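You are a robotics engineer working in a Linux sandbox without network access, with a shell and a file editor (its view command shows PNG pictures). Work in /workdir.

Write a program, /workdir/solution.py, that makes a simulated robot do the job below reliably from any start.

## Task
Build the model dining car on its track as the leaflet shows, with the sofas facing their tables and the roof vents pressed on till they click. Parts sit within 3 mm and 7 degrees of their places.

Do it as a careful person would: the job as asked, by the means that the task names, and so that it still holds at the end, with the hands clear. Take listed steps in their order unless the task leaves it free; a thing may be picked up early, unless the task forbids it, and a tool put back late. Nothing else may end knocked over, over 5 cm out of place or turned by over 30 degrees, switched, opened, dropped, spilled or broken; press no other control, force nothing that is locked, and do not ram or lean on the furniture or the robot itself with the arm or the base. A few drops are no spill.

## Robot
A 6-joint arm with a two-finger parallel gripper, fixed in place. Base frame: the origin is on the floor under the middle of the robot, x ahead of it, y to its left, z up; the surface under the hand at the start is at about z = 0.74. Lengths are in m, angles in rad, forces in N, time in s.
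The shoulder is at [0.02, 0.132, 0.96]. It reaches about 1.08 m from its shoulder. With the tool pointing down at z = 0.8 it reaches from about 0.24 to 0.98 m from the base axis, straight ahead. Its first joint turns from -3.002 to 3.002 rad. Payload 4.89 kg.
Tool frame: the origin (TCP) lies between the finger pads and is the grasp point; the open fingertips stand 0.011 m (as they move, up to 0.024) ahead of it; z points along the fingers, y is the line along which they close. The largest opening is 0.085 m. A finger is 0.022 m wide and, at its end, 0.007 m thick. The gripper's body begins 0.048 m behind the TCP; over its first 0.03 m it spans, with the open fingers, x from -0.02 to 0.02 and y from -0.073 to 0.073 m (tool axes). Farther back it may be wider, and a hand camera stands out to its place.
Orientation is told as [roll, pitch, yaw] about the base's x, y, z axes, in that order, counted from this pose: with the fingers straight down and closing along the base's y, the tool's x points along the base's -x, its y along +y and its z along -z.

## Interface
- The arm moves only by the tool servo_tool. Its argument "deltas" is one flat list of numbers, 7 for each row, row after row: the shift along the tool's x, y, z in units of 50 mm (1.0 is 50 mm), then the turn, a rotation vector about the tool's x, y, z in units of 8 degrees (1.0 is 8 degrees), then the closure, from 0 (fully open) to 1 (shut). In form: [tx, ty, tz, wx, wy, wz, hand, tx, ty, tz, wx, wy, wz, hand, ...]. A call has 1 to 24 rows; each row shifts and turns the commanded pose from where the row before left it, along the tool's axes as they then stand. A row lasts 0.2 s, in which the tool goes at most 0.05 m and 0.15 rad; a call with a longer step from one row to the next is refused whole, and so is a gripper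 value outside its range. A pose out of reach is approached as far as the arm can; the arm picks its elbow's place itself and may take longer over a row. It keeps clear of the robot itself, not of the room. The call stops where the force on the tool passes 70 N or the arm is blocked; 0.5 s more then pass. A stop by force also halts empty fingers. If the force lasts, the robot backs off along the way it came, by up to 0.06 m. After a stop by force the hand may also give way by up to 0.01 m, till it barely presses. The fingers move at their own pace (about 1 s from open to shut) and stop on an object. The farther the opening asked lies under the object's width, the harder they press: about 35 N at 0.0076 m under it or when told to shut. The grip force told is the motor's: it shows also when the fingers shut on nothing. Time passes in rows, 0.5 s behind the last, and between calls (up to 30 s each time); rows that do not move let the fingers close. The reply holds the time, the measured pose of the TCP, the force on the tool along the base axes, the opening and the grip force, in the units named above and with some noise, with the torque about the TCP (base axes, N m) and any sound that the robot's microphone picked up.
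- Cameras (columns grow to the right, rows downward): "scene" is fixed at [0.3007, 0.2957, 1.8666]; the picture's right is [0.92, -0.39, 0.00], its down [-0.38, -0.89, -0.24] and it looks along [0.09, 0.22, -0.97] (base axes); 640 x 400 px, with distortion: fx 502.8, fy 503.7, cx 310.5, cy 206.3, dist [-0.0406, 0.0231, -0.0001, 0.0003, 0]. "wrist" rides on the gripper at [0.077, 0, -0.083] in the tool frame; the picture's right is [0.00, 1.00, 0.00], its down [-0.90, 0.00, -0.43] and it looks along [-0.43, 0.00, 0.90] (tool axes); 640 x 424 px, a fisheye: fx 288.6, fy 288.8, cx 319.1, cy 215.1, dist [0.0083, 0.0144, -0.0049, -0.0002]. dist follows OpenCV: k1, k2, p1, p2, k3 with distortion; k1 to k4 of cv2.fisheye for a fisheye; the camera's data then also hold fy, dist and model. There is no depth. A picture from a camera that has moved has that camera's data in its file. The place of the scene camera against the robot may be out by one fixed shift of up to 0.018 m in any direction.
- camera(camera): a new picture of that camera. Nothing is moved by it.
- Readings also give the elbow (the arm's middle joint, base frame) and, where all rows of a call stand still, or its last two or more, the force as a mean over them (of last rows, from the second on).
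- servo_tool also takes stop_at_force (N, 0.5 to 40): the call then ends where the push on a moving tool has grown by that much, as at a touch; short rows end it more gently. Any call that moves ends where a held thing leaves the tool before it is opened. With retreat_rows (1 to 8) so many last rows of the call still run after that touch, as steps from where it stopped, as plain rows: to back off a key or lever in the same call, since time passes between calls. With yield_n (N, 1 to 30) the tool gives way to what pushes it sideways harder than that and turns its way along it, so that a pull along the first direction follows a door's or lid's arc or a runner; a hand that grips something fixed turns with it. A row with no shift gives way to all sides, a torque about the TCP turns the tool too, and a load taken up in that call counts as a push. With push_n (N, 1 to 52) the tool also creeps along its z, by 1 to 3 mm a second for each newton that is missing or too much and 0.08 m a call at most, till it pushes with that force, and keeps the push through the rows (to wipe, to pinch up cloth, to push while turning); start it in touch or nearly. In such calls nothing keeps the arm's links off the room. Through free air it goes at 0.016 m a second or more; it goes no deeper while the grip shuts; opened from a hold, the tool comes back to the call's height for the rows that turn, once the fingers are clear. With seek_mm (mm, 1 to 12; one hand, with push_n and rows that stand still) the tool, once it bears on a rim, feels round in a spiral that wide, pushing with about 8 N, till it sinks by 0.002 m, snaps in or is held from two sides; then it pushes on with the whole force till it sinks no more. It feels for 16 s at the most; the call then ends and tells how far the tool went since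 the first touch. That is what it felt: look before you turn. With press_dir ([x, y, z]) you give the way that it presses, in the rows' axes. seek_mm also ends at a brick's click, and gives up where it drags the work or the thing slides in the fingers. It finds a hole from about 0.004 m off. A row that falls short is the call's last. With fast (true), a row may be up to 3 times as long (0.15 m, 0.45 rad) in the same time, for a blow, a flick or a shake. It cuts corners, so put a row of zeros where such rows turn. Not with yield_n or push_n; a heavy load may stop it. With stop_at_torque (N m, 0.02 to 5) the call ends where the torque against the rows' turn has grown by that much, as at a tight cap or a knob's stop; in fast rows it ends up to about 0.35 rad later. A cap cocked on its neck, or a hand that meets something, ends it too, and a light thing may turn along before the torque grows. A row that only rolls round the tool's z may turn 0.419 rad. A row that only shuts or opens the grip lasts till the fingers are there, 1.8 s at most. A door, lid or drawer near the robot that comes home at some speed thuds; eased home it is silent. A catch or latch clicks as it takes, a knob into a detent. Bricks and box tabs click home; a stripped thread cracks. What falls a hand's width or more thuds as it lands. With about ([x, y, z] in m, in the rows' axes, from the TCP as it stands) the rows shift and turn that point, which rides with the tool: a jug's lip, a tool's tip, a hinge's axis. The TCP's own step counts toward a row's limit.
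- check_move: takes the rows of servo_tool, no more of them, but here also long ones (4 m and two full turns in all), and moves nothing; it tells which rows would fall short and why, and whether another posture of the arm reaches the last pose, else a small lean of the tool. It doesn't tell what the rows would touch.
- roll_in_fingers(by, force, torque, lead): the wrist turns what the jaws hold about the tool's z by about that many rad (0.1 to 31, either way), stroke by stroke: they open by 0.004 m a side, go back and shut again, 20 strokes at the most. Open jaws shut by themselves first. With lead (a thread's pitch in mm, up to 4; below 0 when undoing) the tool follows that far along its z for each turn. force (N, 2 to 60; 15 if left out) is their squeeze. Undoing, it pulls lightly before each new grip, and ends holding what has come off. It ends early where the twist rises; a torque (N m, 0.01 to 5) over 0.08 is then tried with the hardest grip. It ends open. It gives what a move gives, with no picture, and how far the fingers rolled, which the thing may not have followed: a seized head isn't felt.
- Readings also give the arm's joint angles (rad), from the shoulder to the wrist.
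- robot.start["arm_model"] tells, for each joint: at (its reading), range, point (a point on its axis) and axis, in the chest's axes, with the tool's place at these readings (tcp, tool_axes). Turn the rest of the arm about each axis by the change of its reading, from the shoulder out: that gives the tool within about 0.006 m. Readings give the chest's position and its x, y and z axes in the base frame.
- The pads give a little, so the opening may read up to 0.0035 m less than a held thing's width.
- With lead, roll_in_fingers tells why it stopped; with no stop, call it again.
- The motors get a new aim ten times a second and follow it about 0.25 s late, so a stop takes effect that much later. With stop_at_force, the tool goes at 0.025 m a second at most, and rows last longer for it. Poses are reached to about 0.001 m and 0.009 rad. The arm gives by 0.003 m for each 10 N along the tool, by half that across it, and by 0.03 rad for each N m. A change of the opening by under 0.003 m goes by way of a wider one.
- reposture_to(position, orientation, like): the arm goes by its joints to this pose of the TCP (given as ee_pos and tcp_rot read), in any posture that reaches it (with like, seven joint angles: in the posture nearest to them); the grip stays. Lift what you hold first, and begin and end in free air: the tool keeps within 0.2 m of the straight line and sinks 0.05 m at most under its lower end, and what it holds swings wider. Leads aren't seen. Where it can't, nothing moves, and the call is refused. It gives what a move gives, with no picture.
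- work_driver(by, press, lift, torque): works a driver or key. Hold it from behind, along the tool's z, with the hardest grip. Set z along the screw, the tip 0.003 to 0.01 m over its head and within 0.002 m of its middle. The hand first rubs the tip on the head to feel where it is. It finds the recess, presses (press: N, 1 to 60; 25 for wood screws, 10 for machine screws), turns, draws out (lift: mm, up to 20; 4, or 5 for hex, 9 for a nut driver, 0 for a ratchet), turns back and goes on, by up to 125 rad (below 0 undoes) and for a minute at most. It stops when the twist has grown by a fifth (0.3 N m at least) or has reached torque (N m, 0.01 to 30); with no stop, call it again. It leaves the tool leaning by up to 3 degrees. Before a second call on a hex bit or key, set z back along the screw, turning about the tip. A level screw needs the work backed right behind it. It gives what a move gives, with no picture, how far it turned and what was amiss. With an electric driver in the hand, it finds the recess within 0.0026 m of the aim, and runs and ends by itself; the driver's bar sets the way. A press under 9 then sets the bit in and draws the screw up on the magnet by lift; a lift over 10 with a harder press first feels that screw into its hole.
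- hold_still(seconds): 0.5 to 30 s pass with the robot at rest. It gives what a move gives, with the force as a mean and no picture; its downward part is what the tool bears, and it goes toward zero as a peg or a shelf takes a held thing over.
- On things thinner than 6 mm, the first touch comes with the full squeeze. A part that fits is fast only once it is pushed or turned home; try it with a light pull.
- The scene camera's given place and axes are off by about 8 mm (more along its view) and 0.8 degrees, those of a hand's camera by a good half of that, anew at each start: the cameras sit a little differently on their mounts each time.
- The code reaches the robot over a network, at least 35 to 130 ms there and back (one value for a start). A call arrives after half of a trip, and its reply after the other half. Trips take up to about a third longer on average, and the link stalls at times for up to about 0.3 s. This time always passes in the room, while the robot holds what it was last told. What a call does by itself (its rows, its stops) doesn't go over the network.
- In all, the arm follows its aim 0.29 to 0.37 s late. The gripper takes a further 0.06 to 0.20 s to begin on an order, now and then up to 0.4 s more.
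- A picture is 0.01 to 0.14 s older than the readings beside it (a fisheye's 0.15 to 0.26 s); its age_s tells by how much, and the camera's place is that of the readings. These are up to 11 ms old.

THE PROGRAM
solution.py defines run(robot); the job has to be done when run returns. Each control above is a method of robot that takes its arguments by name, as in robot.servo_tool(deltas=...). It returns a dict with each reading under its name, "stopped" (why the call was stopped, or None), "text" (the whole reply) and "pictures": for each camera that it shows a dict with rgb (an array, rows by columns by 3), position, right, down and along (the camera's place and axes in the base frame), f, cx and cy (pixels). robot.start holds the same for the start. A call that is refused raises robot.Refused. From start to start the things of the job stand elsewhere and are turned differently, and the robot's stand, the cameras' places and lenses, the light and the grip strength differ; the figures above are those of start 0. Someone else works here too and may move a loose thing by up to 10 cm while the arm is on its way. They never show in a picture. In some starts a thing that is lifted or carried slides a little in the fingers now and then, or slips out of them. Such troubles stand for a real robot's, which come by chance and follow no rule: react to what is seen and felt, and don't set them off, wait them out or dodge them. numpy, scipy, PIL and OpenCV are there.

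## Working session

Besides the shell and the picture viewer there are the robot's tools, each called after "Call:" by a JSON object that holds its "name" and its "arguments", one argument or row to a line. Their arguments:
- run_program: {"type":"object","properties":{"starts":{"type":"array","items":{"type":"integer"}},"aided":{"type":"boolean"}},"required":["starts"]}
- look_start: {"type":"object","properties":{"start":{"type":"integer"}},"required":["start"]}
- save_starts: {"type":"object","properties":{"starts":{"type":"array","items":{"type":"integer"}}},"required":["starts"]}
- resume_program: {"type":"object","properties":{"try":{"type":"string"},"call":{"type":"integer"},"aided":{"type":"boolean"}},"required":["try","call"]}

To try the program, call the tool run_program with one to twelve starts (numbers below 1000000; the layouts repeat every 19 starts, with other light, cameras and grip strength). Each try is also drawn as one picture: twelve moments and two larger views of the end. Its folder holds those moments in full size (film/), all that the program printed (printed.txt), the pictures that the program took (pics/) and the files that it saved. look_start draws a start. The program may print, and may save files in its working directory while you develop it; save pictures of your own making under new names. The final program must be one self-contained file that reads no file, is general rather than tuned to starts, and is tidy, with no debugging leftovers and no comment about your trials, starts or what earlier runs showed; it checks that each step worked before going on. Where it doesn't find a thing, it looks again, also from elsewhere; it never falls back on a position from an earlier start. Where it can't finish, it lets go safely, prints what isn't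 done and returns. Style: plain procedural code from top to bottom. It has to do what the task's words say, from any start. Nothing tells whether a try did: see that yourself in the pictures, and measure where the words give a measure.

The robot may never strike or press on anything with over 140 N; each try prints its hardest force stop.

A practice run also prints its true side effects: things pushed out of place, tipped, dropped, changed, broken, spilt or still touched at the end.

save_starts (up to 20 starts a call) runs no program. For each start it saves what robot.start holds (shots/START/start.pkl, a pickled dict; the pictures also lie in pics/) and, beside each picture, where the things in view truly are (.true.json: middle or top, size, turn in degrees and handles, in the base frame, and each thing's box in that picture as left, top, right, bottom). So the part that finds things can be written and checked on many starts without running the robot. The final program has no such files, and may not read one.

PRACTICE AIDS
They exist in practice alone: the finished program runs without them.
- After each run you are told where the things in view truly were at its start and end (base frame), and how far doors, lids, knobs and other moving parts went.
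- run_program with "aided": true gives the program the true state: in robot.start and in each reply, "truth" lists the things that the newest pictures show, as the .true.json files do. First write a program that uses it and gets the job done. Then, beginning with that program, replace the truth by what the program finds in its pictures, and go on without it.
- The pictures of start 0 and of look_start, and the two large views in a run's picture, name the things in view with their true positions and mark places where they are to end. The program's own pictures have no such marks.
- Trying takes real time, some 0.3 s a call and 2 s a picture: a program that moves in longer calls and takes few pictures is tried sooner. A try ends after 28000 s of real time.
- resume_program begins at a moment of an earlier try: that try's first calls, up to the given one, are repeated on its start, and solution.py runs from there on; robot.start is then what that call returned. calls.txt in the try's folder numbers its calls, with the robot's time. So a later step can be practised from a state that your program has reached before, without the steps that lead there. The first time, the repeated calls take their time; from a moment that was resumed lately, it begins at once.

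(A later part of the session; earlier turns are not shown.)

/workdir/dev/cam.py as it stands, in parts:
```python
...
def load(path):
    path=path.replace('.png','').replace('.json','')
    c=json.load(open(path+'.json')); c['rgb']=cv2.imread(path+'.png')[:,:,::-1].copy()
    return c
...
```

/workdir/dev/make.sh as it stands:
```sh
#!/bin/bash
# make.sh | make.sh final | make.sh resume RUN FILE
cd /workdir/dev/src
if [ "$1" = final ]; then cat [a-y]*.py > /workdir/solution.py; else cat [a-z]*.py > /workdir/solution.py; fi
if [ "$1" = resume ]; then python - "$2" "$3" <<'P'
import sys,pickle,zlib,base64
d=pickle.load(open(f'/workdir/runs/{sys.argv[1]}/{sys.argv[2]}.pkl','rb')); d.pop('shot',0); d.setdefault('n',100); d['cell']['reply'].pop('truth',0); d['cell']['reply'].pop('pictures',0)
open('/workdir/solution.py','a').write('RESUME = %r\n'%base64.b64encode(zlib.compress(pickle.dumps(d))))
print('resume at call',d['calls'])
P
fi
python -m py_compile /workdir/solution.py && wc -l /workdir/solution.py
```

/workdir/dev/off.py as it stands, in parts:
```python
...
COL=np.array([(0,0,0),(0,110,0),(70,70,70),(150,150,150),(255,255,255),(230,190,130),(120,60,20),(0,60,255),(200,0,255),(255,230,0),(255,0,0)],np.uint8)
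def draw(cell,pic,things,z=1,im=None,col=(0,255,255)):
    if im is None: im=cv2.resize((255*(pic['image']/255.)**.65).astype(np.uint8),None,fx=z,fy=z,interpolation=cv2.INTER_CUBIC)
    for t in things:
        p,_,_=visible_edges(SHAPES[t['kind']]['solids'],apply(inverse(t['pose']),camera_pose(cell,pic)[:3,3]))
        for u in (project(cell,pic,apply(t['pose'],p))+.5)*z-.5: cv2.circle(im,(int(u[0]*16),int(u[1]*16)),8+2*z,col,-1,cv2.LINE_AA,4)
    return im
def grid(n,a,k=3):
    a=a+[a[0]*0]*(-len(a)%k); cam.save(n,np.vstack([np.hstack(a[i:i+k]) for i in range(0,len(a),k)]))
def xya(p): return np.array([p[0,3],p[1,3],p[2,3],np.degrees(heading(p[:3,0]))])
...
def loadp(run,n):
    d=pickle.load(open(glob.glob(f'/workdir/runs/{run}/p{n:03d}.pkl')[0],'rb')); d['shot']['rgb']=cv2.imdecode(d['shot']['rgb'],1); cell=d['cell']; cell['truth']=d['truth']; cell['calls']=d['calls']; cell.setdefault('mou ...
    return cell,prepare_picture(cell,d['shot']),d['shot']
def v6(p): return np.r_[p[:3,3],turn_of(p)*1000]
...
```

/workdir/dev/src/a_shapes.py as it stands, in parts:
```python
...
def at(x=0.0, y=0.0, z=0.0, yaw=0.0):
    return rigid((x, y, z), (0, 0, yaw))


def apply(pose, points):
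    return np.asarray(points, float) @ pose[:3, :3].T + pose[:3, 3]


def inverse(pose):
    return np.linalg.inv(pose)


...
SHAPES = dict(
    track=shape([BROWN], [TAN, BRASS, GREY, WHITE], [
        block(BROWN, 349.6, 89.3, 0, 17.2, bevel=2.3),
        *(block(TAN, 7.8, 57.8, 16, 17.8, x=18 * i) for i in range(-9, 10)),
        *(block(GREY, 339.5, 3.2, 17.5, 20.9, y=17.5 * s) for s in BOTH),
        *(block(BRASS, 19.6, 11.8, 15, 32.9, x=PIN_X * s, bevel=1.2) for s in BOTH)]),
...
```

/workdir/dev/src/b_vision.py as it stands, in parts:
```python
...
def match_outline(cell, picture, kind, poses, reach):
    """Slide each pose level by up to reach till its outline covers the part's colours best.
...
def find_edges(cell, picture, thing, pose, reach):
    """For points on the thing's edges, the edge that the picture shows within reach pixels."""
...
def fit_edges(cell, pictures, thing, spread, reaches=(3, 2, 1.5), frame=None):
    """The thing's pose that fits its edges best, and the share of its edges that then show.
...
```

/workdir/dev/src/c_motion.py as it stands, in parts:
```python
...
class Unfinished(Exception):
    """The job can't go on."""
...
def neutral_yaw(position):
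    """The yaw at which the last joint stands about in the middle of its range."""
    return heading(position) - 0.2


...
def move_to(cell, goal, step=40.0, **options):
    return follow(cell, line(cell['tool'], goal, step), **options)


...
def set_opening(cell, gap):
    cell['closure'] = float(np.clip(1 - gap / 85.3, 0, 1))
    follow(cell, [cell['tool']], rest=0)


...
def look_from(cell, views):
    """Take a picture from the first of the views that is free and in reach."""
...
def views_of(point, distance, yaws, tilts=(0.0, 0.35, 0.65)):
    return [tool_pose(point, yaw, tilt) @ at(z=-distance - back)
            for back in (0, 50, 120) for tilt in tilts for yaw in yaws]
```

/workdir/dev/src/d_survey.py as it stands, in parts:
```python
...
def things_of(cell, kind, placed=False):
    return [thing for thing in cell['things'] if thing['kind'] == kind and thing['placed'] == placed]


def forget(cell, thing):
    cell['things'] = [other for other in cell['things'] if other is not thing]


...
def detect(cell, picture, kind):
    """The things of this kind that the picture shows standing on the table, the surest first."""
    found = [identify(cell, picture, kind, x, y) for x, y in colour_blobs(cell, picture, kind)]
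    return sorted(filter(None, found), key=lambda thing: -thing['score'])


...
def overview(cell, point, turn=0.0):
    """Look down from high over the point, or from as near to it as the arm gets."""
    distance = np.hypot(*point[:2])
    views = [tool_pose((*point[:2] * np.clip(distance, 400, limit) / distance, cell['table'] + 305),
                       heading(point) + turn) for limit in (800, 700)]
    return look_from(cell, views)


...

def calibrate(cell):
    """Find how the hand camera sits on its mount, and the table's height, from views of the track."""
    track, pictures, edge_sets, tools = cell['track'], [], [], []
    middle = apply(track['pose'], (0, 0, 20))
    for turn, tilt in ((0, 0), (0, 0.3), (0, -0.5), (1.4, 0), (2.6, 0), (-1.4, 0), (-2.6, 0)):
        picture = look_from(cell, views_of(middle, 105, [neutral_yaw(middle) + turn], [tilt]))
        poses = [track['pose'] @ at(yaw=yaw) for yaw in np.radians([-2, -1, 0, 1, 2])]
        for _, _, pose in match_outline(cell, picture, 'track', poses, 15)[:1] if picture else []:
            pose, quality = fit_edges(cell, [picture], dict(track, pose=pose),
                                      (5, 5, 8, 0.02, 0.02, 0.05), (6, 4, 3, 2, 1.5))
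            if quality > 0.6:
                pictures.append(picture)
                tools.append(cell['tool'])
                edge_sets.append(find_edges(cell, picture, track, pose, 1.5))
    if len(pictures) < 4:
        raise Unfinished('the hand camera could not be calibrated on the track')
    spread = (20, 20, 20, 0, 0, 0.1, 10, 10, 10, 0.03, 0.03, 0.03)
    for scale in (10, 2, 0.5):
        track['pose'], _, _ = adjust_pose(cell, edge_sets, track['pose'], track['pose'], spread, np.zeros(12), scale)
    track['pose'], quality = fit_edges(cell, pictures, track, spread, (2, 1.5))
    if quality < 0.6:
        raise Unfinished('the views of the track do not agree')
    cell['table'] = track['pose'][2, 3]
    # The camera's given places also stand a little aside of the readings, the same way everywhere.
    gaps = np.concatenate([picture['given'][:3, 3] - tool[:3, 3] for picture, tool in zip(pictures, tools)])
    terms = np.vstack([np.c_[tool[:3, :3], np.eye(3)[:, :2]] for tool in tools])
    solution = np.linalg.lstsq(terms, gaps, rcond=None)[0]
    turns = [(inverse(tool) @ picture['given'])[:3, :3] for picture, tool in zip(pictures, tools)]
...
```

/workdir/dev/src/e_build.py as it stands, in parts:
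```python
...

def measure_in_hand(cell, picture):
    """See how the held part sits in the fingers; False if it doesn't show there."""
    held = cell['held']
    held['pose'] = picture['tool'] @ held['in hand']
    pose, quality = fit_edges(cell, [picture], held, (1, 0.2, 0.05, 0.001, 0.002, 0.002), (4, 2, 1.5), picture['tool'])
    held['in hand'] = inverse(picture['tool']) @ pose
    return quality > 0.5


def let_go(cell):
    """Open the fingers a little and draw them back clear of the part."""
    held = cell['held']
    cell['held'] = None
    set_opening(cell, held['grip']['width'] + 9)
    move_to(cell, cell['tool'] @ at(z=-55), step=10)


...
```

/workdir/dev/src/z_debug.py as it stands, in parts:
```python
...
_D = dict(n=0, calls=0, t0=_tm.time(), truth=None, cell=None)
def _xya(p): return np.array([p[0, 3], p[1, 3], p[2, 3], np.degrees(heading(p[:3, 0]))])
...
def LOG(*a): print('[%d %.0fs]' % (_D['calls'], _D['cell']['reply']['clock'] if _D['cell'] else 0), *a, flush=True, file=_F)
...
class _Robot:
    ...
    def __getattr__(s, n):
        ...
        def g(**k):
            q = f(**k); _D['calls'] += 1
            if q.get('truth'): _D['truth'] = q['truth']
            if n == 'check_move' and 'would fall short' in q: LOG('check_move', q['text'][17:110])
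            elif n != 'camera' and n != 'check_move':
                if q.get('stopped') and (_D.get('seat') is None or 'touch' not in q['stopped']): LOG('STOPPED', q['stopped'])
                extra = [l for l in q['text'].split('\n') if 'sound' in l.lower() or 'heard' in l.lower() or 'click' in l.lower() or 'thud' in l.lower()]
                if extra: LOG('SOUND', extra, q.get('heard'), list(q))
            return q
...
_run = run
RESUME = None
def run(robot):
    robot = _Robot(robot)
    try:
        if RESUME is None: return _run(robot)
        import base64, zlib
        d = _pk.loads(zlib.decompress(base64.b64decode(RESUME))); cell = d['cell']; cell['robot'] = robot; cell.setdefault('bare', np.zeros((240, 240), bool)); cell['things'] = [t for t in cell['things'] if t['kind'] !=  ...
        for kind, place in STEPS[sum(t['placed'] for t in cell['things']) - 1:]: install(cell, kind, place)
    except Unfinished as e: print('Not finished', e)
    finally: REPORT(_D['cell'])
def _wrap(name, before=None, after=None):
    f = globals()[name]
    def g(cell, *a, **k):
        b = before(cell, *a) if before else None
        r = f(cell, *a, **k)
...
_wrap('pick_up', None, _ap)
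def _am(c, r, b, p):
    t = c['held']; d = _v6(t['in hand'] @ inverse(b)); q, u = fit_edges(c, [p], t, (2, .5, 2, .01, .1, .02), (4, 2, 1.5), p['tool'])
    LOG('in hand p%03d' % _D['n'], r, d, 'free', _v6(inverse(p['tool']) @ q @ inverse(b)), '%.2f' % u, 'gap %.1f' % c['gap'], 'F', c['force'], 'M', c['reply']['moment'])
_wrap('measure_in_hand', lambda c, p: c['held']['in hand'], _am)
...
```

```bash
cd /workdir; grep -v "^    \|^\[[0-9]* [0-9]*s\]      \|car p\|ref p" runs/015_start1/log.txt | cut -c1-190
```

```text
[36 61s] p010 [ 515.  100. 1046. -169.] 7.1s +floor(467,72,96|1.94) +roof(761,50,85|1.60) +bogie(484,-216,72|1.71) +bogie(501,557,48|1.57) +counter(547,408,-5|1.60) +table(523,281,46|1.77) +
[41 73s] p011 [ 785.  101. 1046. -172.] 2.3s +leaflet(845,18,-95|0.81) +rack(751,421,-95|1.90)
[41 73s] fix [ 1.27 -3.15 -1.92 -7.38 -0.49 -8.97] [0.64 0.66 0.  ] [ 76.95  -0.05 -83.28] table 740.44 real 86
[41 73s] ===== step 0 bogie (112, 0, 21, 0)
[46 84s] p012 [ 485. -216.  869.  156.] 0.7s
[48 84s] plan True 1.2s (array([ 482.07, -215.05,  740.44,   72.33]), [-108.0, 0.0], 46, 57, array([ 0.  , -0.  , 30.55])) truth [481, -216, 755] yaw 72.0 tilt 0 foot 740
[60 105s] pick True gap 46.4 F [0.03 0.   0.39] [ 0.05  0.   -0.1  -0.   -7.    0.  ]
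[64 114s] in hand p015 True [ 0.49  0.07  0.    0.01 -0.48 -1.37] free [ 0.46  0.11  0.13 -0.51 -4.04 -4.17] 0.72 gap 46.4 F [ 0.26  0.29 -0.8 ] M [0.01, -0.01, -0.04]
[66 118s] align 1 [-0.04  0.5  -0.2   2.   -1.53 -1.  ]
[67 118s] STOPPED stopped in row 6: the force on the tool changed by as much as was asked; the commanded pose now lies on the row's line, as far along as the tool got
[67 119s] lower -> 6.50
[69 121s] in hand p016 True [ 0.07  0.04  0.    0.01 -0.17 -0.9 ] free [ 0.02  0.06  0.09 -0.29 -1.34 -2.53] 0.69 gap 46.4 F [ 0.    0.19 -0.71] M [-0.01, 0.01, 0.02]
[70 122s] align 0 [-0.11  0.21 -0.31 -2.97  9.65 -0.13]
[71 122s] STOPPED stopped in row 12: the force on the tool changed by as much as was asked; the commanded pose now lies on the row's line, as far along as the tool got
[73 127s] STOPPED stopped in row 4: the force on the tool changed by as much as was asked; the commanded pose now lies on the row's line, as far along as the tool got
[74 128s] STOPPED stopped in row 4: the force on the tool changed by as much as was asked; the commanded pose now lies on the row's line, as far along as the tool got
[74 129s] lower -> 2.09
[76 131s] in hand p017 True [-0.07  0.01  0.   -0.   -0.54 -0.67] free [-0.11  0.01  0.12 -0.75 -3.72 -1.82] 0.68 gap 46.4 F [-0.06  0.1  -0.4 ] M [0.0, 0.0, -0.01]
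[82 139s] align 5 [ 0.47  0.34 -0.2   2.   -1.83  0.57]
[83 143s] lower -> 0.30
[86 146s] CHECK p018 bogie vs seat [ 0.58 -0.3  -5.89] q 0.82 [616.03 -11.94 761.44 -90.02] truth [615, -12, 776] yaw -90.0 tilt 0 foot 761 real 165
[86 146s] ===== step 1 bogie (-112, 0, 21, 0)
[90 153s] p019 [ 502.  558.  868. -132.] 0.7s
[92 153s] plan True 1.1s (array([503.36, 559.05, 740.44,  48.67]), [49.0, 0.0], 46, 57, array([-0.  ,  0.  , 30.55])) truth [503, 559, 755] yaw 48.0 tilt 0 foot 740
[101 168s] pick True gap 46.1 F [-0.05  0.18  0.  ] [ 0.36  0.   -0.    0.    1.99  0.  ]
[106 177s] in hand p022 True [-0.88  0.09  0.    0.05 -0.13 -0.23] free [-0.98  0.14  0.2   3.31 -1.95 -0.52] 0.77 gap 46.1 F [-0.05  0.29 -0.11] M [0.0, -0.01, 0.0]
[107 179s] align 0 [ 0.44  0.12  0.21  1.96 -8.14  3.44]
[108 179s] STOPPED stopped in row 16: the force on the tool changed by as much as was asked; the commanded pose now lies on the row's line, as far along as the tool got
[108 183s] lower -> 0.20
[111 186s] CHECK p023 bogie vs seat [-0.68  0.54  2.54] q 0.77 [615.61 213.32 761.44 -89.53] truth [615, 213, 776] yaw -90.0 tilt 0 foot 761 real 209
[111 186s] ===== step 2 floor (0, 0, 43, 0)
[116 195s] p024 [ 467.   71.  946. -171.] 1.5s
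[118 195s] plan True 1.6s (array([467.18,  72.97, 740.44, -84.22]), [-84.0, 0.0], 58, 69, array([-0.  ,  0.  , 21.24])) truth [466, 73, 781] yaw -85.0 tilt 0 foot 740
[130 218s] pick True gap 58.0 F [-0.2  -0.06  0.12] [0.59 0.   0.01 0.   7.   0.  ]
[134 223s] in hand p027 True [ 0.24  0.01 -0.03  0.16 -0.4  -3.22] free [ 0.25  0.11 -0.13  4.58 -1.38 -3.53] 0.97 gap 58.0 F [-0.23  0.09 -1.34] M [0.0, 0.01, 0.01]
[137 227s] align 2 [-0.    0.06 -0.28  0.81 -0.4   0.99]
[138 227s] STOPPED stopped in row 17: the force on the tool changed by as much as was asked; the commanded pose now lies on the row's line, as far along as the tool got
[138 231s] lower -> -0.38
[141 235s] CHECK p028 floor vs seat [ 0.11 -0.8   1.54] q 0.98 [615.01 100.57 783.44 -89.8 ] truth [615, 100, 824] yaw -90.0 tilt 0 foot 783 real 268
[141 235s] ===== step 3 counter (0, 0, 53, 0)
[146 244s] p029 [ 549.  408.  856. -143.] 1.5s
[148 244s] plan True 1.3s (array([548.65, 408.03, 740.44,  -4.8 ]), [-5.0, 0.0], 36, 47, array([-0.  ,  0.  , 28.92])) truth [548, 408, 759] yaw 175.0 tilt 0 foot 740
[157 260s] pick True gap 36.2 F [ 0.07 -0.13 -0.02] [ 0.18  0.    0.34  0.   -3.99  0.  ]
[160 267s] in hand p032 True [-0.18  0.1   0.   -0.01 -0.1  -0.06] free [-0.05  0.15 -0.04 -0.46 -8.24 -5.66] 0.72 gap 36.2 F [ 0.24  0.11 -0.53] M [-0.01, -0.04, -0.01]
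[163 271s] align 2 [-0.07  0.29  0.4  -1.99  0.9  -2.67]
[164 271s] STOPPED stopped in row 13: the force on the tool changed by as much as was asked; the commanded pose now lies on the row's line, as far along as the tool got
[164 275s] lower -> -0.20
[167 278s] CHECK p033 counter vs seat [-0.47 -0.04 -9.29] q 0.95 [615.19 101.07 793.44 -90.33] truth [614, 101, 812] yaw 90.0 tilt 0 foot 793 real 321
[167 278s] ===== step 4 table (72, 0, 53, 0)
[172 287s] p034 [ 524.  281.  854. -152.] 1.1s
[174 287s] plan True 1.4s (array([ 523.68,  281.63,  740.44, -134.66]), [45.0, 0.0], 36, 47, array([ 0.  , -0.  , 29.92])) truth [523, 281, 750] yaw -135.0 tilt 0 foot 740
[183 302s] pick True gap 35.7 F [-0.08  0.21  0.27] [-0.09  0.   -0.16  0.   -2.    0.  ]
[187 308s] in hand p037 True [ 0.49 -0.02  0.    0.01 -0.09  0.09] free [ 0.15 -0.07  0.49  1.1  -0.42  2.35] 0.75 gap 35.7 F [ 0.05  0.04 -0.22] M [0.05, 0.02, 0.01]
[193 317s] align 5 [ 0.15  0.22 -0.3  -4.99 -1.93  6.1 ]
[194 320s] lower -> 0.10
[197 324s] CHECK p038 table vs seat [ 0.04 -0.49 11.6 ] q 0.97 [614.17  28.15 793.44 -89.08] truth [614, 27, 803] yaw -89.0 tilt 0 foot 793 real 370
[197 324s] ===== step 5 table (-72, 0, 53, 0)
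[201 330s] p039 [ 453.  358.  855. -142.] 1.1s
[203 330s] plan True 1.3s (array([453.47, 358.38, 740.44,  13.34]), [13.0, 0.0], 36, 47, array([-0.  ,  0.  , 29.92])) truth [453, 358, 750] yaw 13.0 tilt 0 foot 740
[211 344s] pick True gap 35.8 F [ 0.14 -0.11  0.28] [ 0.29  0.    0.14  0.   -5.    0.  ]
[215 351s] in hand p042 True [-0.19  0.02  0.01  0.    0.04 -0.18] free [-1.31  0.02  1.33 -0.12  0.98 -4.67] 0.71 gap 35.8 F [-0.1 -0.3 -0.1] M [-0.01, 0.01, 0.01]
[216 354s] align 0 [-0.01 -0.25 -0.31  2.    0.04  1.56]
[217 354s] STOPPED stopped in row 12: the force on the tool changed by as much as was asked; the commanded pose now lies on the row's line, as far along as the tool got
[217 356s] lower -> 0.09
[220 360s] CHECK p043 table vs seat [ 0.3  -0.47  8.81] q 0.77 [614.09 171.29 793.44 -89.2 ] truth [613, 171, 803] yaw -89.0 tilt 0 foot 793 real 415
[220 360s] ===== step 6 sofa (46, 0, 53, 0)
[224 366s] p044 [ 694. -256.  854.  160.] 1.6s
[226 366s] plan True 1.5s (array([ 691.41, -255.67,  740.44,  -11.51]), [-12.0, 0.0], 36, 47, array([-0.  ,  0.  , 25.92])) truth [691, -256, 754] yaw 168.0 tilt 0 foot 740
[238 386s] pick True gap 35.9 F [ 0.18  0.03 -0.01] [ 0.52  0.   -0.26  0.   -0.    0.  ]
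[242 394s] in hand p047 True [-0.19  0.05 -0.   -0.    0.16  0.01] free [-0.14  0.14  0.01  0.21 16.78 -5.53] 0.67 gap 35.9 F [0.14 0.03 0.16] M [-0.01, 0.01, 0.03]
[246 400s] align 3 [-0.33  0.23  0.   -1.99  2.16 -5.03]
[247 400s] STOPPED stopped in row 11: the force on the tool changed by as much as was asked; the commanded pose now lies on the row's line, as far along as the tool got
[247 403s] lower -> -0.10
[250 406s] CHECK p048 sofa vs seat [-0.52  0.22 -3.11] q 0.83 [615.58  54.45 793.44 -89.72] truth [615, 54, 807] yaw 90.0 tilt 0 foot 793 real 472
[250 406s] ===== step 7 sofa (98, 0, 53, 3.141592653589793)
[255 414s] p049 [ 552. -280.  854.  153.] 1.9s
[257 414s] plan True 2.0s (array([ 551.93, -280.21,  740.44,  136.75]), [-43.0, 0.0], 36, 47, array([ 0.  , -0.  , 25.92])) truth [551, -280, 754] yaw -44.0 tilt 0 foot 740
[265 429s] pick True gap 36.0 F [ 0.08 -0.13  0.39] [-0.06  0.   -0.06  0.    2.    0.  ]
[269 436s] in hand p052 True [ 0.3   0.01  0.    0.06  0.08 -0.21] free [-0.37  0.09  0.47  2.66 24.21 -5.46] 0.80 gap 36.0 F [ 0.03  0.34 -0.29] M [0.0, 0.0, 0.05]
[274 443s] align 4 [ 0.36 -0.05 -0.1   2.05 -4.09 -4.75]
[275 443s] STOPPED stopped in row 13: the force on the tool changed by as much as was asked; the commanded pose now lies on the row's line, as far along as the tool got
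[275 446s] lower -> 0.20
[278 450s] CHECK p053 sofa vs seat [-0.52 -0.2   2.79] q 0.98 [615.95   1.32 793.44  90.65] truth [615, 1, 807] yaw -90.0 tilt 0 foot 793 real 530
[278 450s] ===== step 8 sofa (-46, 0, 53, 3.141592653589793)
[283 459s] p054 [ 578.  459.  854. -142.] 1.3s
[285 459s] plan True 1.7s (array([577.78, 459.28, 740.44, -72.94]), [-253.0, 0.0], 36, 47, array([ 0.  , -0.  , 25.92])) truth [577, 459, 754] yaw 107.0 tilt 0 foot 740
[298 481s] pick True gap 35.8 F [ 0.07  0.19 -0.17] [ 0.95  0.    0.24  0.   -2.    0.  ]
[303 493s] in hand p057 True [-0.5   0.03 -0.    0.02 -0.07 -0.07] free [-0.45  0.05 -0.    1.16 -5.88 -2.07] 0.73 gap 35.8 F [-0.19 -0.01 -0.3 ] M [0.01, -0.03, 0.0]
[304 495s] align 0 [-0.15 -0.11 -1.   -1.97  4.07 -6.34]
[305 495s] STOPPED stopped in row 12: the force on the tool changed by as much as was asked; the commanded pose now lies on the row's line, as far along as the tool got
[305 498s] lower -> -0.10
[308 501s] CHECK p058 sofa vs seat [-0.23 -0.34 -7.3 ] q 0.96 [615.28 145.07 793.44  90.06] truth [615, 145, 807] yaw -90.0 tilt 0 foot 793 real 601
[308 501s] ===== step 9 sofa (-98, 0, 53, 0)
[313 511s] p059 [ 507.  472.  853. -137.] 1.1s
[315 511s] plan True 1.6s (array([508.2 , 473.05, 740.44,  46.3 ]), [46.0, -0.0], 36, 47, array([-0.  ,  0.  , 25.92])) truth [508, 472, 754] yaw -134.0 tilt 0 foot 740
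[321 523s] pick True gap 35.9 F [-0.13 -0.17 -0.02] [0.04 0.   0.14 0.   0.   0.  ]
[326 533s] in hand p062 True [-0.04  0.04 -0.   -0.03  0.03  0.1 ] free [-0.11  0.14  0.09 -1.45  2.    0.49] 0.63 gap 35.9 F [-0.03 -0.16  0.07] M [-0.01, -0.03, 0.02]
[329 537s] align 2 [ 0.38  0.14  0.5   0.03 -4.97  0.34]
[330 537s] STOPPED stopped in row 10: the force on the tool changed by as much as was asked; the commanded pose now lies on the row's line, as far along as the tool got
[330 540s] lower -> 4.30
[332 541s] in hand p063 True [-0.72  0.03 -0.    0.04  0.12 -0.17] free [ -0.6    0.27   0.05  -0.4   38.71 -10.16] 0.61 gap 35.9 F [-0.1   0.08  0.05] M [-0.02, -0.01, 0.01]
[336 547s] align 3 [ 0.25 -0.2   0.   -7.01 -1.85  0.5 ]
[337 547s] STOPPED stopped in row 13: the force on the tool changed by as much as was asked; the commanded pose now lies on the row's line, as far along as the tool got
[337 550s] lower -> 0.40
[340 553s] CHECK p064 sofa vs seat [ 0.51 -0.15  9.49] q 0.83 [614.82 196.99 793.44 -89.  ] truth [614, 197, 807] yaw 90.0 tilt 0 foot 793 real 683
[340 553s] ===== step 10 end (137.5, 0, 53, 3.141592653589793)
[345 561s] p065 [ 584. -198.  863.  162.] 1.9s +roof(755,63,85|1.57) -roof(755,50,85|1.60)
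[347 561s] plan True 2.1s (array([ 583.77, -197.71,  740.44,  119.92]), [-240.0, -0.0], 58, 69, array([-0.  ,  0.  , 49.24])) truth [584, -200, 765] yaw -60.0 tilt 0 foot 740
[355 580s] pick True gap 58.0 F [0.23 0.14 0.12] [0.18 0.   0.11 0.   0.02 0.  ]
[359 585s] in hand p068 True [-0.09  0.15  0.02  0.41 -0.81 -1.31] free [ 0.01  0.27  0.17  4.93 -7.93 -7.31] 0.55 gap 58.0 F [ 0.15  0.26 -0.38] M [0.02, 0.03, 0.01]
[363 591s] align 3 [-0.36  0.29 -0.82 -7.42 -2.76 -5.7 ]
[365 594s] STOPPED stopped in row 5: the force on the tool changed by as much as was asked; the commanded pose now lies on the row's line, as far along as the tool got
[367 597s] STOPPED stopped in row 14: the force on the tool changed by as much as was asked; the commanded pose now lies on the row's line, as far along as the tool got
[370 604s] STOPPED stopped in row 14: the force on the tool changed by as much as was asked; the commanded pose now lies on the row's line, as far along as the tool got
[370 607s] lower -> 0.08
[373 611s] CHECK p069 end vs seat [0.71 0.49 0.14] q 0.69 [615.42 -37.19 793.44  90.52] truth [615, -40, 818] yaw -90.0 tilt 0 foot 793 real 771
[373 611s] ===== step 11 end (-137.5, 0, 53, 0)
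[378 619s] p070 [ 614. -406.  862.  146.] 1.1s
[380 619s] plan True 1.5s (array([ 613.51, -405.85,  740.44,  111.45]), [-249.0, -0.0], 58, 69, array([-0.  ,  0.  , 49.24])) truth [613, -408, 765] yaw -69.0 tilt 0 foot 740
[389 638s] pick True gap 58.1 F [-0.17  0.26  1.79] [-0.19  0.    0.61  0.   -2.    0.  ]
[394 650s] in hand p073 True [-0.2   0.2   0.03 -0.11 -1.7  -0.08] free [-0.33  0.18  0.26 -0.88 -2.09 -0.75] 0.88 gap 58.1 F [-0.12  0.07 -0.37] M [0.01, -0.01, 0.02]
[397 654s] align 2 [ 0.33 -0.18  0.27  2.1   3.3   2.72]
[401 665s] STOPPED stopped in row 13: the force on the tool changed by as much as was asked; the commanded pose now lies on the row's line, as far along as the tool got
[401 668s] lower -> -0.03
[404 671s] CHECK p074 end vs seat [ 0.04 -0.5  -7.5 ] q 0.83 [614.   237.55 793.44 -89.89] truth [613, 239, 818] yaw 90.0 tilt 0 foot 793 real 864
[404 671s] ===== step 12 wall (0, 23.55, 53, 0)
[418 699s] p077 [ 726.  423.  938. -150.] 0.9s
[420 699s] plan True 1.3s (array([727.41, 423.51, 746.44,  84.96]), [85.0, 0.0], 4, 15, array([-33.  ,   0.  ,  59.19])) truth [727, 423, 771] yaw -95.0 tilt 0 foot 746
[431 719s] pick True gap 4.1 F [0.25 0.06 0.21] [-0.38  0.    0.96  0.    2.    0.  ]
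[435 725s] in hand p080 True [ 0.1   0.06  0.   -0.02  0.03 -3.19] free [  3.48   0.11   3.57  -0.72 -84.65  -2.3 ] 0.75 gap 4.1 F [ 0.09  0.1  -0.38] M [-0.01, -0.02, 0.02]
[450 745s] align 14 [-0.55  1.19 -0.63  4.02  4.02  3.06]
[454 753s] STOPPED stopped in row 13: the force on the tool changed by as much as was asked; the commanded pose now lies on the row's line, as far along as the tool got
[454 756s] lower -> 0.30
[457 759s] CHECK p081 wall vs seat [0.34 0.86 1.26] q 0.89 [590.33 100.65 793.44  90.46] truth [590, 100, 818] yaw -90.0 tilt 0 foot 793 real 987
[457 759s] ===== step 13 wall (0, -23.55, 53, 0)
[470 782s] p084 [ 777.  420.  938. -152.] 1.1s
[472 782s] plan True 1.3s (array([777.17, 418.71, 746.44,  84.97]), [85.0, 0.0], 4, 15, array([-33.  ,   0.  ,  59.19])) truth [776, 418, 771] yaw -95.0 tilt 0 foot 746
[477 795s] pick True gap 4.2 F [ 0.15  0.05 -0.04] [ 0.55  0.   -0.14  0.   -0.    0.  ]
[481 801s] in hand p087 True [ 0.08 -0.22 -0.    0.03  0.01 -4.09] free [  0.38  -0.2   -1.27  -0.51 -18.45  -4.63] 0.73 gap 4.2 F [ 0.28  0.3  -0.22] M [-0.04, -0.01, 0.02]
[484 806s] align 2 [ 0.32  0.13  0.17 -5.04 -1.98  2.01]
[488 815s] STOPPED stopped in row 12: the force on the tool changed by as much as was asked; the commanded pose now lies on the row's line, as far along as the tool got
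[488 818s] lower -> 0.40
[491 821s] CHECK p088 wall vs seat [-0.88  0.78  0.75] q 0.92 [637.21  99.69 793.44  90.28] truth [637, 100, 818] yaw -90.0 tilt 0 foot 793 real 1082
[491 821s] ===== step 14 roof (0, 0, 103, 0)
[495 829s] p089 [ 754.   62.  949. -175.] 1.5s
[497 829s] plan True 1.8s (array([755.06,  50.02, 740.44, -94.95]), [-95.0, -0.0], 58, 69, array([-45.  ,   0.  ,  21.24])) truth [754, 50, 748] yaw -95.0 tilt 0 foot 740
[509 851s] pick True gap 58.1 F [-0.19  0.17  0.26] [0.16 0.   0.61 0.   3.   0.  ]
[513 856s] in hand p092 True [ 0.27  0.04 -0.05 -0.09  0.92 -3.41] free [ 0.25  0.01 -0.44 -3.28 -0.33 -3.71] 0.98 gap 58.1 F [ 0.41  0.16 -1.2 ] M [0.02, -0.02, 0.0]
[516 861s] align 2 [-0.61 -0.08 -0.16 -4.92 -2.07  1.65]
[519 865s] STOPPED stopped in row 15: the force on the tool changed by as much as was asked; the commanded pose now lies on the row's line, as far along as the tool got
[519 869s] lower -> -0.24
[522 872s] CHECK p093 roof vs seat [ 0.04 -0.64  4.8 ] q 1.00 [614.6  100.92 843.44 -89.48] truth [614, 101, 850] yaw -90.0 tilt 0 foot 843 real 1163
[522 872s] ===== step 15 vent (137.5, 0, 118, 0)
[527 880s] p094 [ 612. -262.  848.  157.] 1.4s
[529 880s] plan True 1.6s (array([ 613.39, -263.34,  740.44,  149.81]), [-30.0, 0.0], 17, 28, array([ 0.  , -0.  , 26.72])) truth [613, -264, 747] yaw -11.0 tilt 0 foot 740
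[538 896s] pick True gap 16.8 F [-0.06 -0.03  0.12] [ 0.04  0.    0.33 -0.   -5.01  0.  ]
[542 903s] in hand p097 True [ 0.23 -0.02  0.    0.01  0.01  0.  ] free [  0.3   -0.04   0.25   0.29 -11.1    0.41] 0.76 gap 16.8 F [ 0.03 -0.03 -0.35] M [0.01, 0.0, -0.02]
[544 906s] align 1 [ 0.33  0.04  0.9  -4.98  2.01 -2.56]
[546 909s] STOPPED stopped in row 9: the force on the tool changed by as much as was asked; the commanded pose now lies on the row's line, as far along as the tool got
[546 909s] SOUND ['heard: snap'] snap ['stopped', 'text', 'clock', 'ee_pos', 'tcp_rot', 'wrist_force', 'moment', 'finger_gap', 'grasp_force', 'joint angles', 'elbow', "joints allow a turn ab
[546 911s] lower -> 0.60
[546 911s] lower -> 1.00
[549 915s] CHECK p098 vent vs seat [-0.29  0.    1.09] q 1.00 [615.7  -36.54 858.44 -89.73] truth [615, -37, 866] yaw 108.0 tilt 0 foot 858 real 1228
[549 915s] ===== step 16 vent (-137.5, 0, 118, 0)
[556 927s] p099 [ 525. -358.  846.  146.] 0.8s
[558 927s] plan True 1.3s (array([ 524.47, -356.51,  740.44,  -31.57]), [-32.0, 0.0], 17, 28, array([-0.  ,  0.  , 26.72])) truth [524, -357, 747] yaw -152.0 tilt 0 foot 740
[570 945s] pick True gap 16.8 F [-0.05  0.15  0.05] [-0.37  0.    0.14  0.    2.    0.  ]
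[574 952s] in hand p102 True [ 0.31  0.03  0.   -0.02  0.01  0.  ] free [  0.2    0.11   0.51  -0.81 -10.22  -0.55] 0.76 gap 16.8 F [ 0.6  0.3 -0.5] M [0.02, 0.03, 0.01]
[579 959s] align 4 [-0.4   0.18  0.5  -3.98 -2.99 -0.39]
[581 962s] STOPPED stopped in row 9: the force on the tool changed by as much as was asked; the commanded pose now lies on the row's line, as far along as the tool got
[581 962s] SOUND ['heard: snap'] snap ['stopped', 'text', 'clock', 'ee_pos', 'tcp_rot', 'wrist_force', 'moment', 'finger_gap', 'grasp_force', 'joint angles', 'elbow', "joints allow a turn ab
[581 964s] lower -> 0.50
[581 964s] lower -> 1.00
[584 968s] CHECK p103 vent vs seat [ 0.22 -0.22  1.76] q 1.00 [614.23 237.88 858.44 -89.63] truth [615, -37, 866] yaw 108.0 tilt 0 foot 858 real 1284
[584 968s] fix [ 1.27 -3.15 -1.92 -7.38 -0.49 -8.97] [0.64 0.66 0.  ] [ 76.95  -0.05 -83.28] table 740.44 real 1284
```

```bash
cd /workdir; cat > /tmp/t1.py <<'E'
exec(open('/workdir/dev/off.py').read())
ims=[]
for n in range(2,10):
    try: cell,pic,shot=loadp('015_start3',n)
    except: break
    if 'track' not in cell: ims.append(draw(cell,pic,detect(cell,pic,'track'))); continue
    track=cell['track']
    poses = [track['pose'] @ at(yaw=yaw) for yaw in np.radians([-2, -1, 0, 1, 2])]
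    o,_,pose=match_outline(cell, picture:=pic, 'track', poses, 15)[0]
    p2,q=fit_edges(cell, [picture], dict(track, pose=pose),(5, 5, 8, 0.02, 0.02, 0.05), (6, 4, 3, 2, 1.5))
    print(n,o,xya(track['pose']),xya(pose),xya(p2),q)
    ims.append(draw(cell,pic,[dict(track,pose=p2)]))
ims.append(COL[pic['labels']])
grid('/tmp/a.png',ims,3)
ims=[]
for n in (34,35):
    cell,pic,shot=loadp('015_start2',n); ims.append(draw(cell,pic,[],3)[400:1000,660:1260])
grid('/tmp/b.png',ims,2)
d=pickle.load(open('/workdir/shots/0/start.pkl','rb')); print(json.dumps(d['arm_model']))
E
python /tmp/t1.py
```

```text
3 0.9018981 [667.6  141.1  740.   -89.86] [663.59 150.83 740.   -89.86] [661.08 146.77 747.05 -89.62] 0.7772401771490974
4 0.8534283 [667.6  141.1  740.   -89.86] [663.59 150.83 740.   -89.86] [659.47 147.06 745.66 -89.67] 0.895658775035179
5 0.9428512 [667.6  141.1  740.   -89.86] [663.59 142.58 740.   -89.86] [663.98 146.32 745.22 -89.88] 0.5244989418521088
6 0.943863 [667.6  141.1  740.   -89.86] [666.34 153.58 740.   -89.86] [666.05 153.28 747.99 -90.42] 0.3537656280146016
7 0.92438304 [667.6  141.1  740.   -89.86] [669.09 142.58 740.   -89.86] [666.7  142.44 742.27 -90.04] 0.38220183698295734
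8 0.9067532 [667.6  141.1  740.   -89.86] [660.85 145.33 740.   -89.86] [662.16 143.2  743.98 -89.72] 0.426757062583445
9 0.9396889 [667.6  141.1  740.   -89.86] [666.34 156.33 740.   -89.86] [664.9  153.79 741.93 -89.95] 0.5078656793452135
{"at": [0.29409, -0.14888, 0.0, 1.95145, 1.80275, 1.5708, 0.29409], "range": [[-2.96706, 2.96706], [-1.65806, 1.95477], [0.0, 0.0], [0.03491, 2.86234], [-1.15192, 4.76475], [-2.96706, 2.96706], [-3.05433, 3.05433]], "point": [[0.06, 0.0, 0.0], [0.02, 0.1321, 0.0], [0.02, 0.1321, 0.0], [-0.0024, -0.0116, 0.4203], [0.3628, 0.099, 0.3302], [0.3259, 0.2206, 0.3302], [0.4217, 0.2496, 0.2303]], "axis": [[0.0, 0.0, 1.0], [-0.2899, 0.9571, 0.0], [0.0, 0.0, 0.0], [-0.2899, 0.9571, 0.0], [0.2899, -0.9571, 0.0], [-0.9571, -0.2899, -0.0001], [0.0001, 0.0, -1.0]], "slides": [false, false, false, false, false, false, false], "tcp": [0.4217, 0.2496, 0.0882], "tool_axes": [[-1.0, 0.0, -0.0001], [0.0, 1.0, 0.0], [0.0001, 0.0, -1.0]]}
```

View /tmp/a.png

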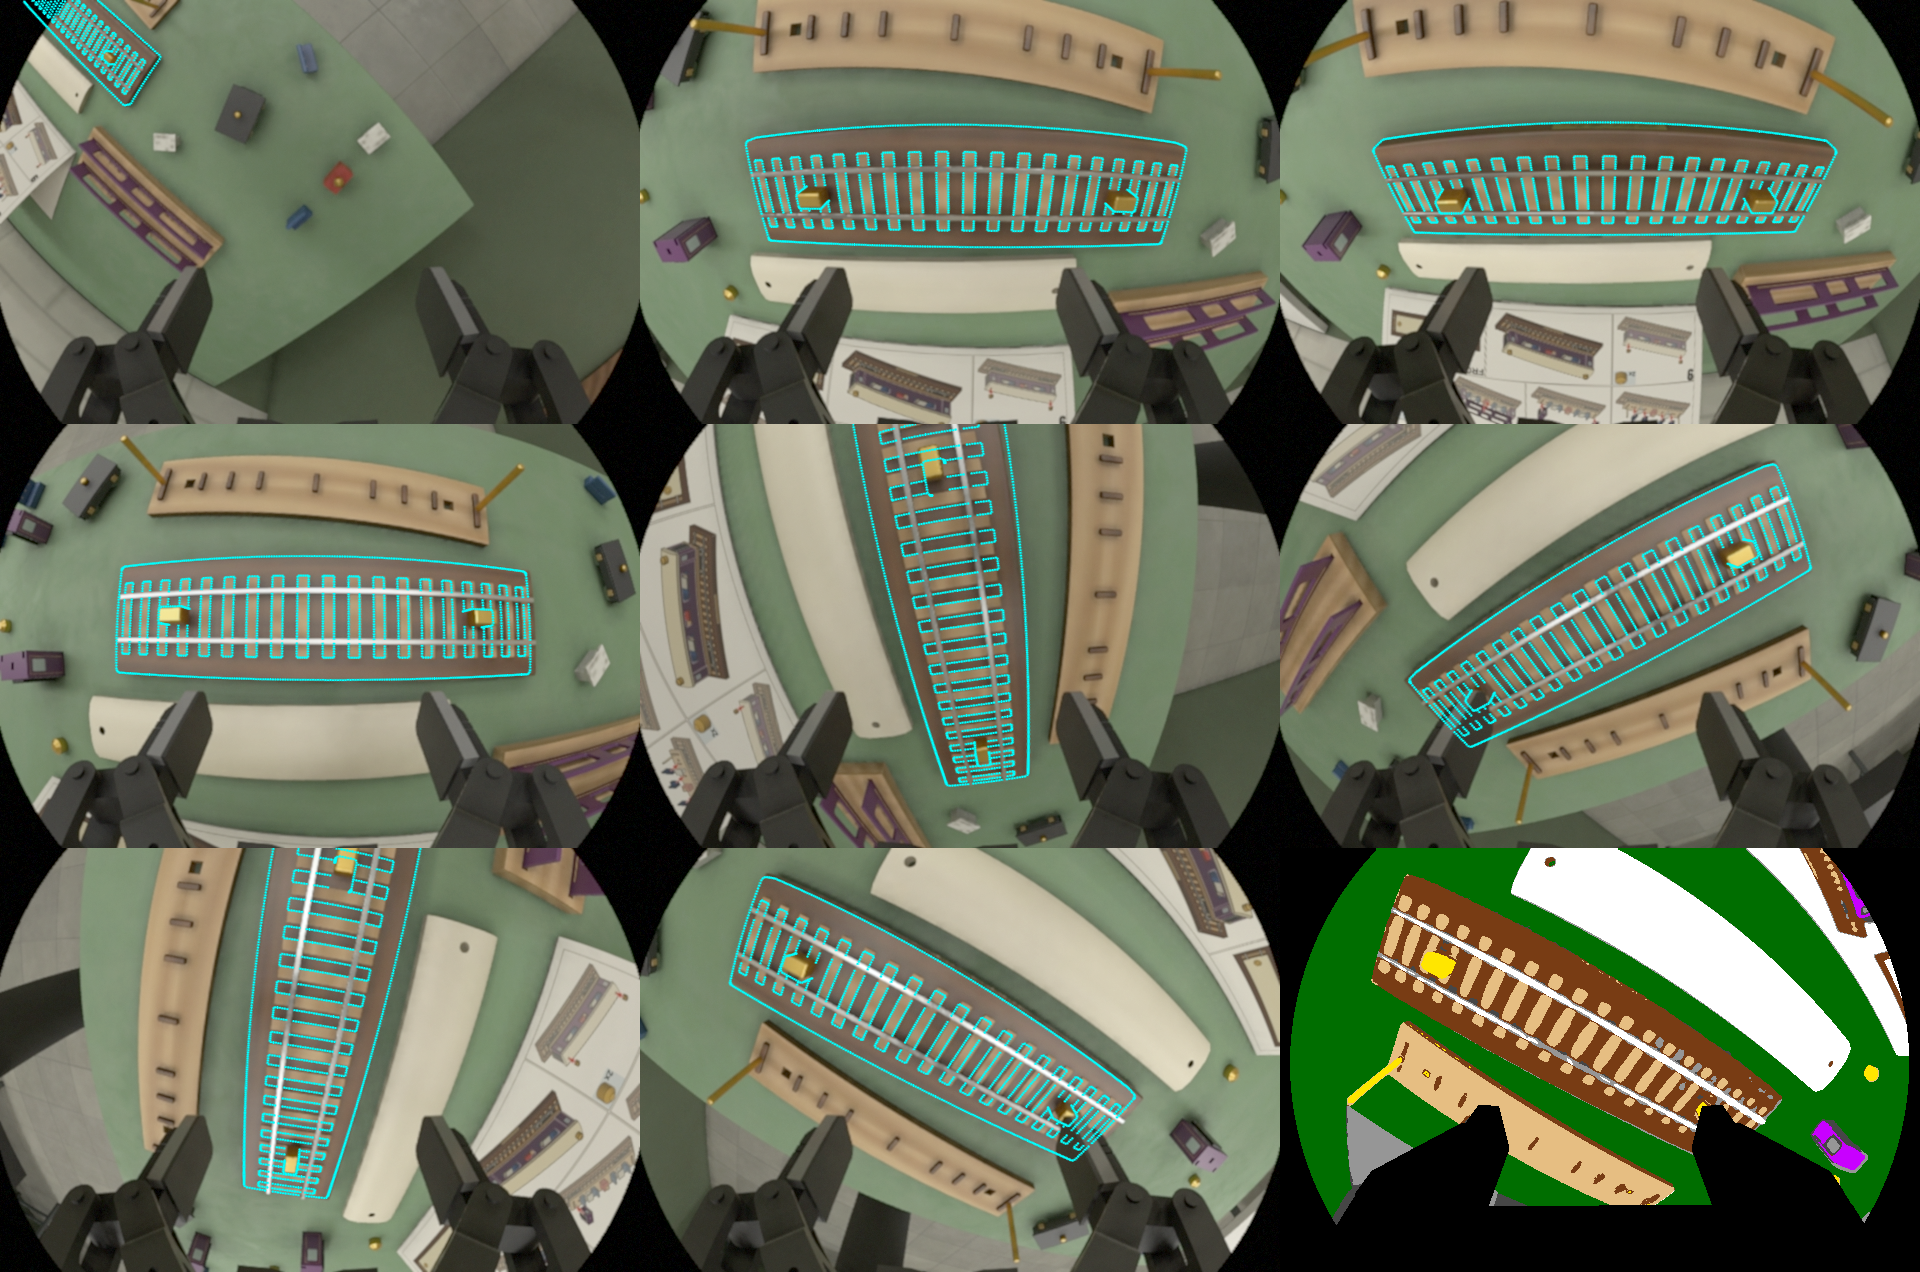

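View /tmp/b.png

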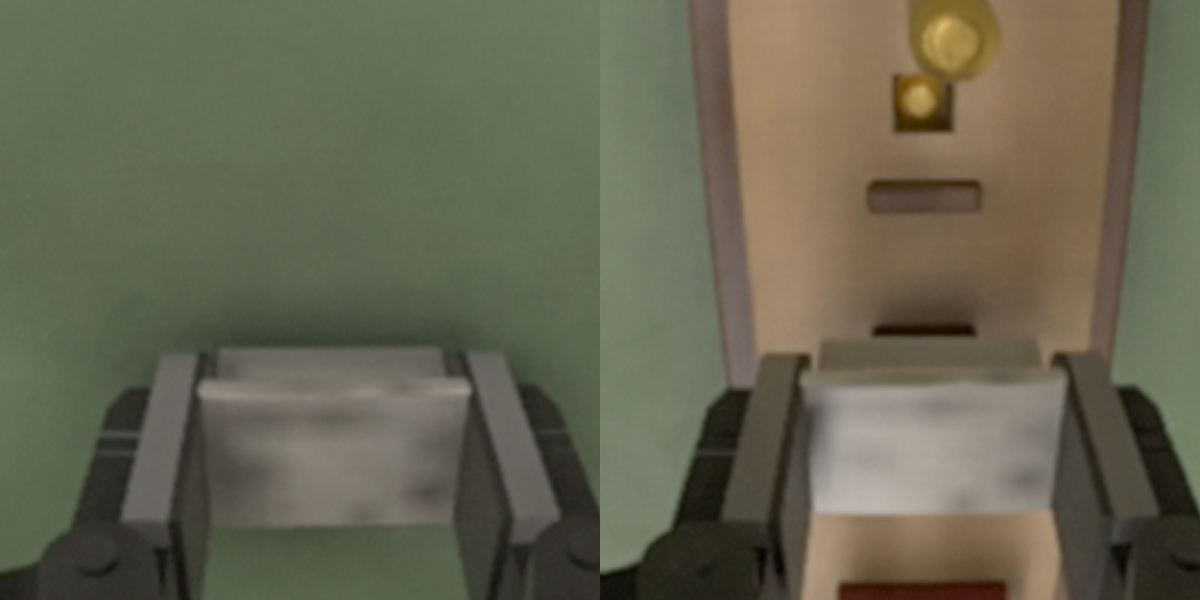

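```bash
cd /workdir
python - <<'E'
p='/workdir/dev/src/d_survey.py'; s=open(p).read()
a=s.index("def calibrate"); b=s.index("    spread = (20, 20, 20")
s=s[:a]+'''def sight_track(cell, picture):
    """The track's edges in a picture of the camera that is not yet calibrated, if they can be told."""
    for z in (0, 6, -6, 11, -11):
        poses = [cell['track']['pose'] @ at(z=z, yaw=yaw) for yaw in np.radians([-2, -1, 0, 1, 2])]
        for _, _, pose in match_outline(cell, picture, 'track', poses, 25)[:1]:
            pose, quality = fit_edges(cell, [picture], dict(cell['track'], pose=pose),
                                      (5, 5, 8, 0.02, 0.02, 0.05), (6, 4, 3, 2, 1.5))
            if quality > 0.65:
                return find_edges(cell, picture, cell['track'], pose, 1.5)
    return None


def calibrate(cell):
    """Find how the hand camera sits on its mount, and the table's height, from views of the track."""
    track, pictures, tools = cell['track'], [], []
    middle = apply(track['pose'], (0, 0, 20))
    for turn, tilt in ((0, 0), (0, 0.3), (0, -0.5), (1.4, 0), (2.6, 0), (-1.4, 0), (-2.6, 0)):
        if picture := look_from(cell, views_of(middle, 105, [neutral_yaw(middle) + turn], [tilt])):
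            pictures.append(picture)
            tools.append(cell['tool'])
    edge_sets = [edges for picture in pictures if (edges := sight_track(cell, picture))]
    if len(edge_sets) < 3:
        raise Unfinished('the hand camera could not be calibrated on the track')
'''+s[b:]
s=s.replace("fit_edges(cell, pictures, track, spread, (2, 1.5))","fit_edges(cell, pictures, track, spread, (3, 2, 1.5))")
open(p,'w').write(s)

p='/workdir/dev/src/e_build.py'; s=open(p).read()
a=s.index("def measure_in_hand"); b=s.index("def let_go")
s=s[:a]+'''def measure_in_hand(cell, picture):
    """See how the held part sits in the fingers; False if it doesn't show there."""
    held, tool = cell['held'], picture['tool']
    fits = []
    for slide in (0, 1.5, 3, 5, 7, 9, 12):
        held['pose'] = tool @ at(z=slide) @ held['in hand']
        spread = (0.5, 0.2, 1.5, 0.001, 0.01, 0.002) if slide else (1, 0.2, 0.05, 0.001, 0.002, 0.002)
        pose, quality = fit_edges(cell, [picture], held, spread, (3, 2, 1.5), tool)
        fits.append((quality + 0.1 * (slide == 0), pose))
    quality, held['pose'] = max(fits, key=lambda fit: fit[0])
    held['in hand'] = inverse(tool) @ held['pose']
    return quality > 0.5


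'''+s[b:]
open(p,'w').write(s)

p='/workdir/dev/src/z_debug.py'; s=open(p).read()
s=s.replace("if q.get('stopped') and (_D.get('seat') is None or 'touch' not in q['stopped']):","if q.get('stopped') and (_D.get('seat') is None or 'as was asked' not in q['stopped']):")
s=s.replace("LOG('SOUND', extra, q.get('heard'), list(q))","LOG('SOUND', q.get('heard'))")
s=s.replace("""'%.2f' % u, 'gap %.1f' % c['gap'], 'F', c['force'], 'M', c['reply']['moment'])""","""'%.2f' % u, 'gap %.1f' % c['gap'], _tdiff(t, p['tool'], p['tool'] @ b))""")
s=s.replace("def _am(c, r, b, p):","""def _near(t):
    n = dict(floor='carriage floor', sofa='model sofa', table='model table', counter='model counter', end='carriage end', wall='window wall', roof='carriage roof', vent='roof vent').get(t['kind'], t['kind'])
    return min([x for x in _D['truth'] or [] if x['name'] == n], key=lambda x: np.linalg.norm(np.array(x['centre']) * 1000 - t['pose'][:3, 3]), default=None)
def _tdiff(t, tool, pose):
    x = _near(t)
    if not x: return ''
    k = SHAPES[t['kind']]['corners']; mid = apply(pose, (k.min(0) + k.max(0)) / 2)
    return 'TRUE d %s tilt %s' % (tool[:3, :3].T @ (np.array(x['centre']) * 1000 - mid), x['tilt'])
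def _am(c, r, b, p):""")
s=s.replace("""        if RESUME is None: return _run(robot)
""","""        if RESUME is None:
            _run(robot); cell = _D['cell']
            if cell['held'] and 'left the tool' in str(cell['reply']['stopped']):
                t = cell['held']; LOG('DROP', t['kind'], _xya(t['pose']), 'track', apply(inverse(cell['track']['pose']), t['pose'][:3, 3])); cell['held'] = None; forget(cell, t)
                set_opening(cell, 85); move_to(cell, at(z=60) @ cell['tool']); overview(cell, t['pose'][:3, 3]); overview(cell, t['pose'][:3, 3], 1.5)
                known = things_of(cell, t['kind']) + things_of(cell, t['kind'], True); name = _near(t)['name']
                x = max([x for x in _D['truth'] if x['name'] == name], key=lambda x: min([1e3] + [np.linalg.norm(np.array(x['centre'][:2]) * 1000 - k['pose'][:2, 3]) for k in known])); LOG('LIES', x)
                for turn in (0, 2.1, -2.1): look_from(cell, views_of(np.array(x['centre']) * 1000, 100 + SHAPES[t['kind']]['radius'], [neutral_yaw(x['centre']) + turn]))
            return
""")
open(p,'w').write(s)
E
cat > /tmp/t1.py <<'E'
exec(open('/workdir/dev/off.py').read())
for n in range(3,10):
    cell,pic,shot=loadp('015_start3',n); t0=time.time(); print(n,bool(sight_track(cell,pic)),time.time()-t0)
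for run,n in (('015_start2',34),('015_start2',35),('015_start1',37),('015_start1',42),('015_start1',62),('015_start1',80)):
    cell,pic,shot=loadp(run,n); b=cell['held']['in hand']; t0=time.time(); print(measure_in_hand(cell,pic),v6(cell['held']['in hand']@inverse(b)),time.time()-t0)
E
python /tmp/t1.py; dev/make.sh
```

```text
3 True 0.6593055725097656
4 True 0.6155979633331299
5 True 0.6119883060455322
6 True 0.65049147605896
7 True 0.7049767971038818
8 True 0.800933837890625
9 True 0.7234351634979248
True [-0.19  0.05  0.01 -0.01 -0.12 -0.24] 0.17532110214233398
True [-0.24 -0.03  2.47 -0.04  2.16  0.03] 0.2078242301940918
True [ 0.49 -0.03  0.    0.01 -0.09  0.09] 0.26546311378479004
True [-0.17  0.06  2.67 -0.02 -8.28 -0.14] 0.27620601654052734
True [-0.04  0.04 -0.   -0.03  0.04  0.1 ] 0.2903299331665039
True [ 0.09  0.06  0.   -0.02  0.03 -3.19] 0.4482719898223877
1235 /workdir/solution.py
```

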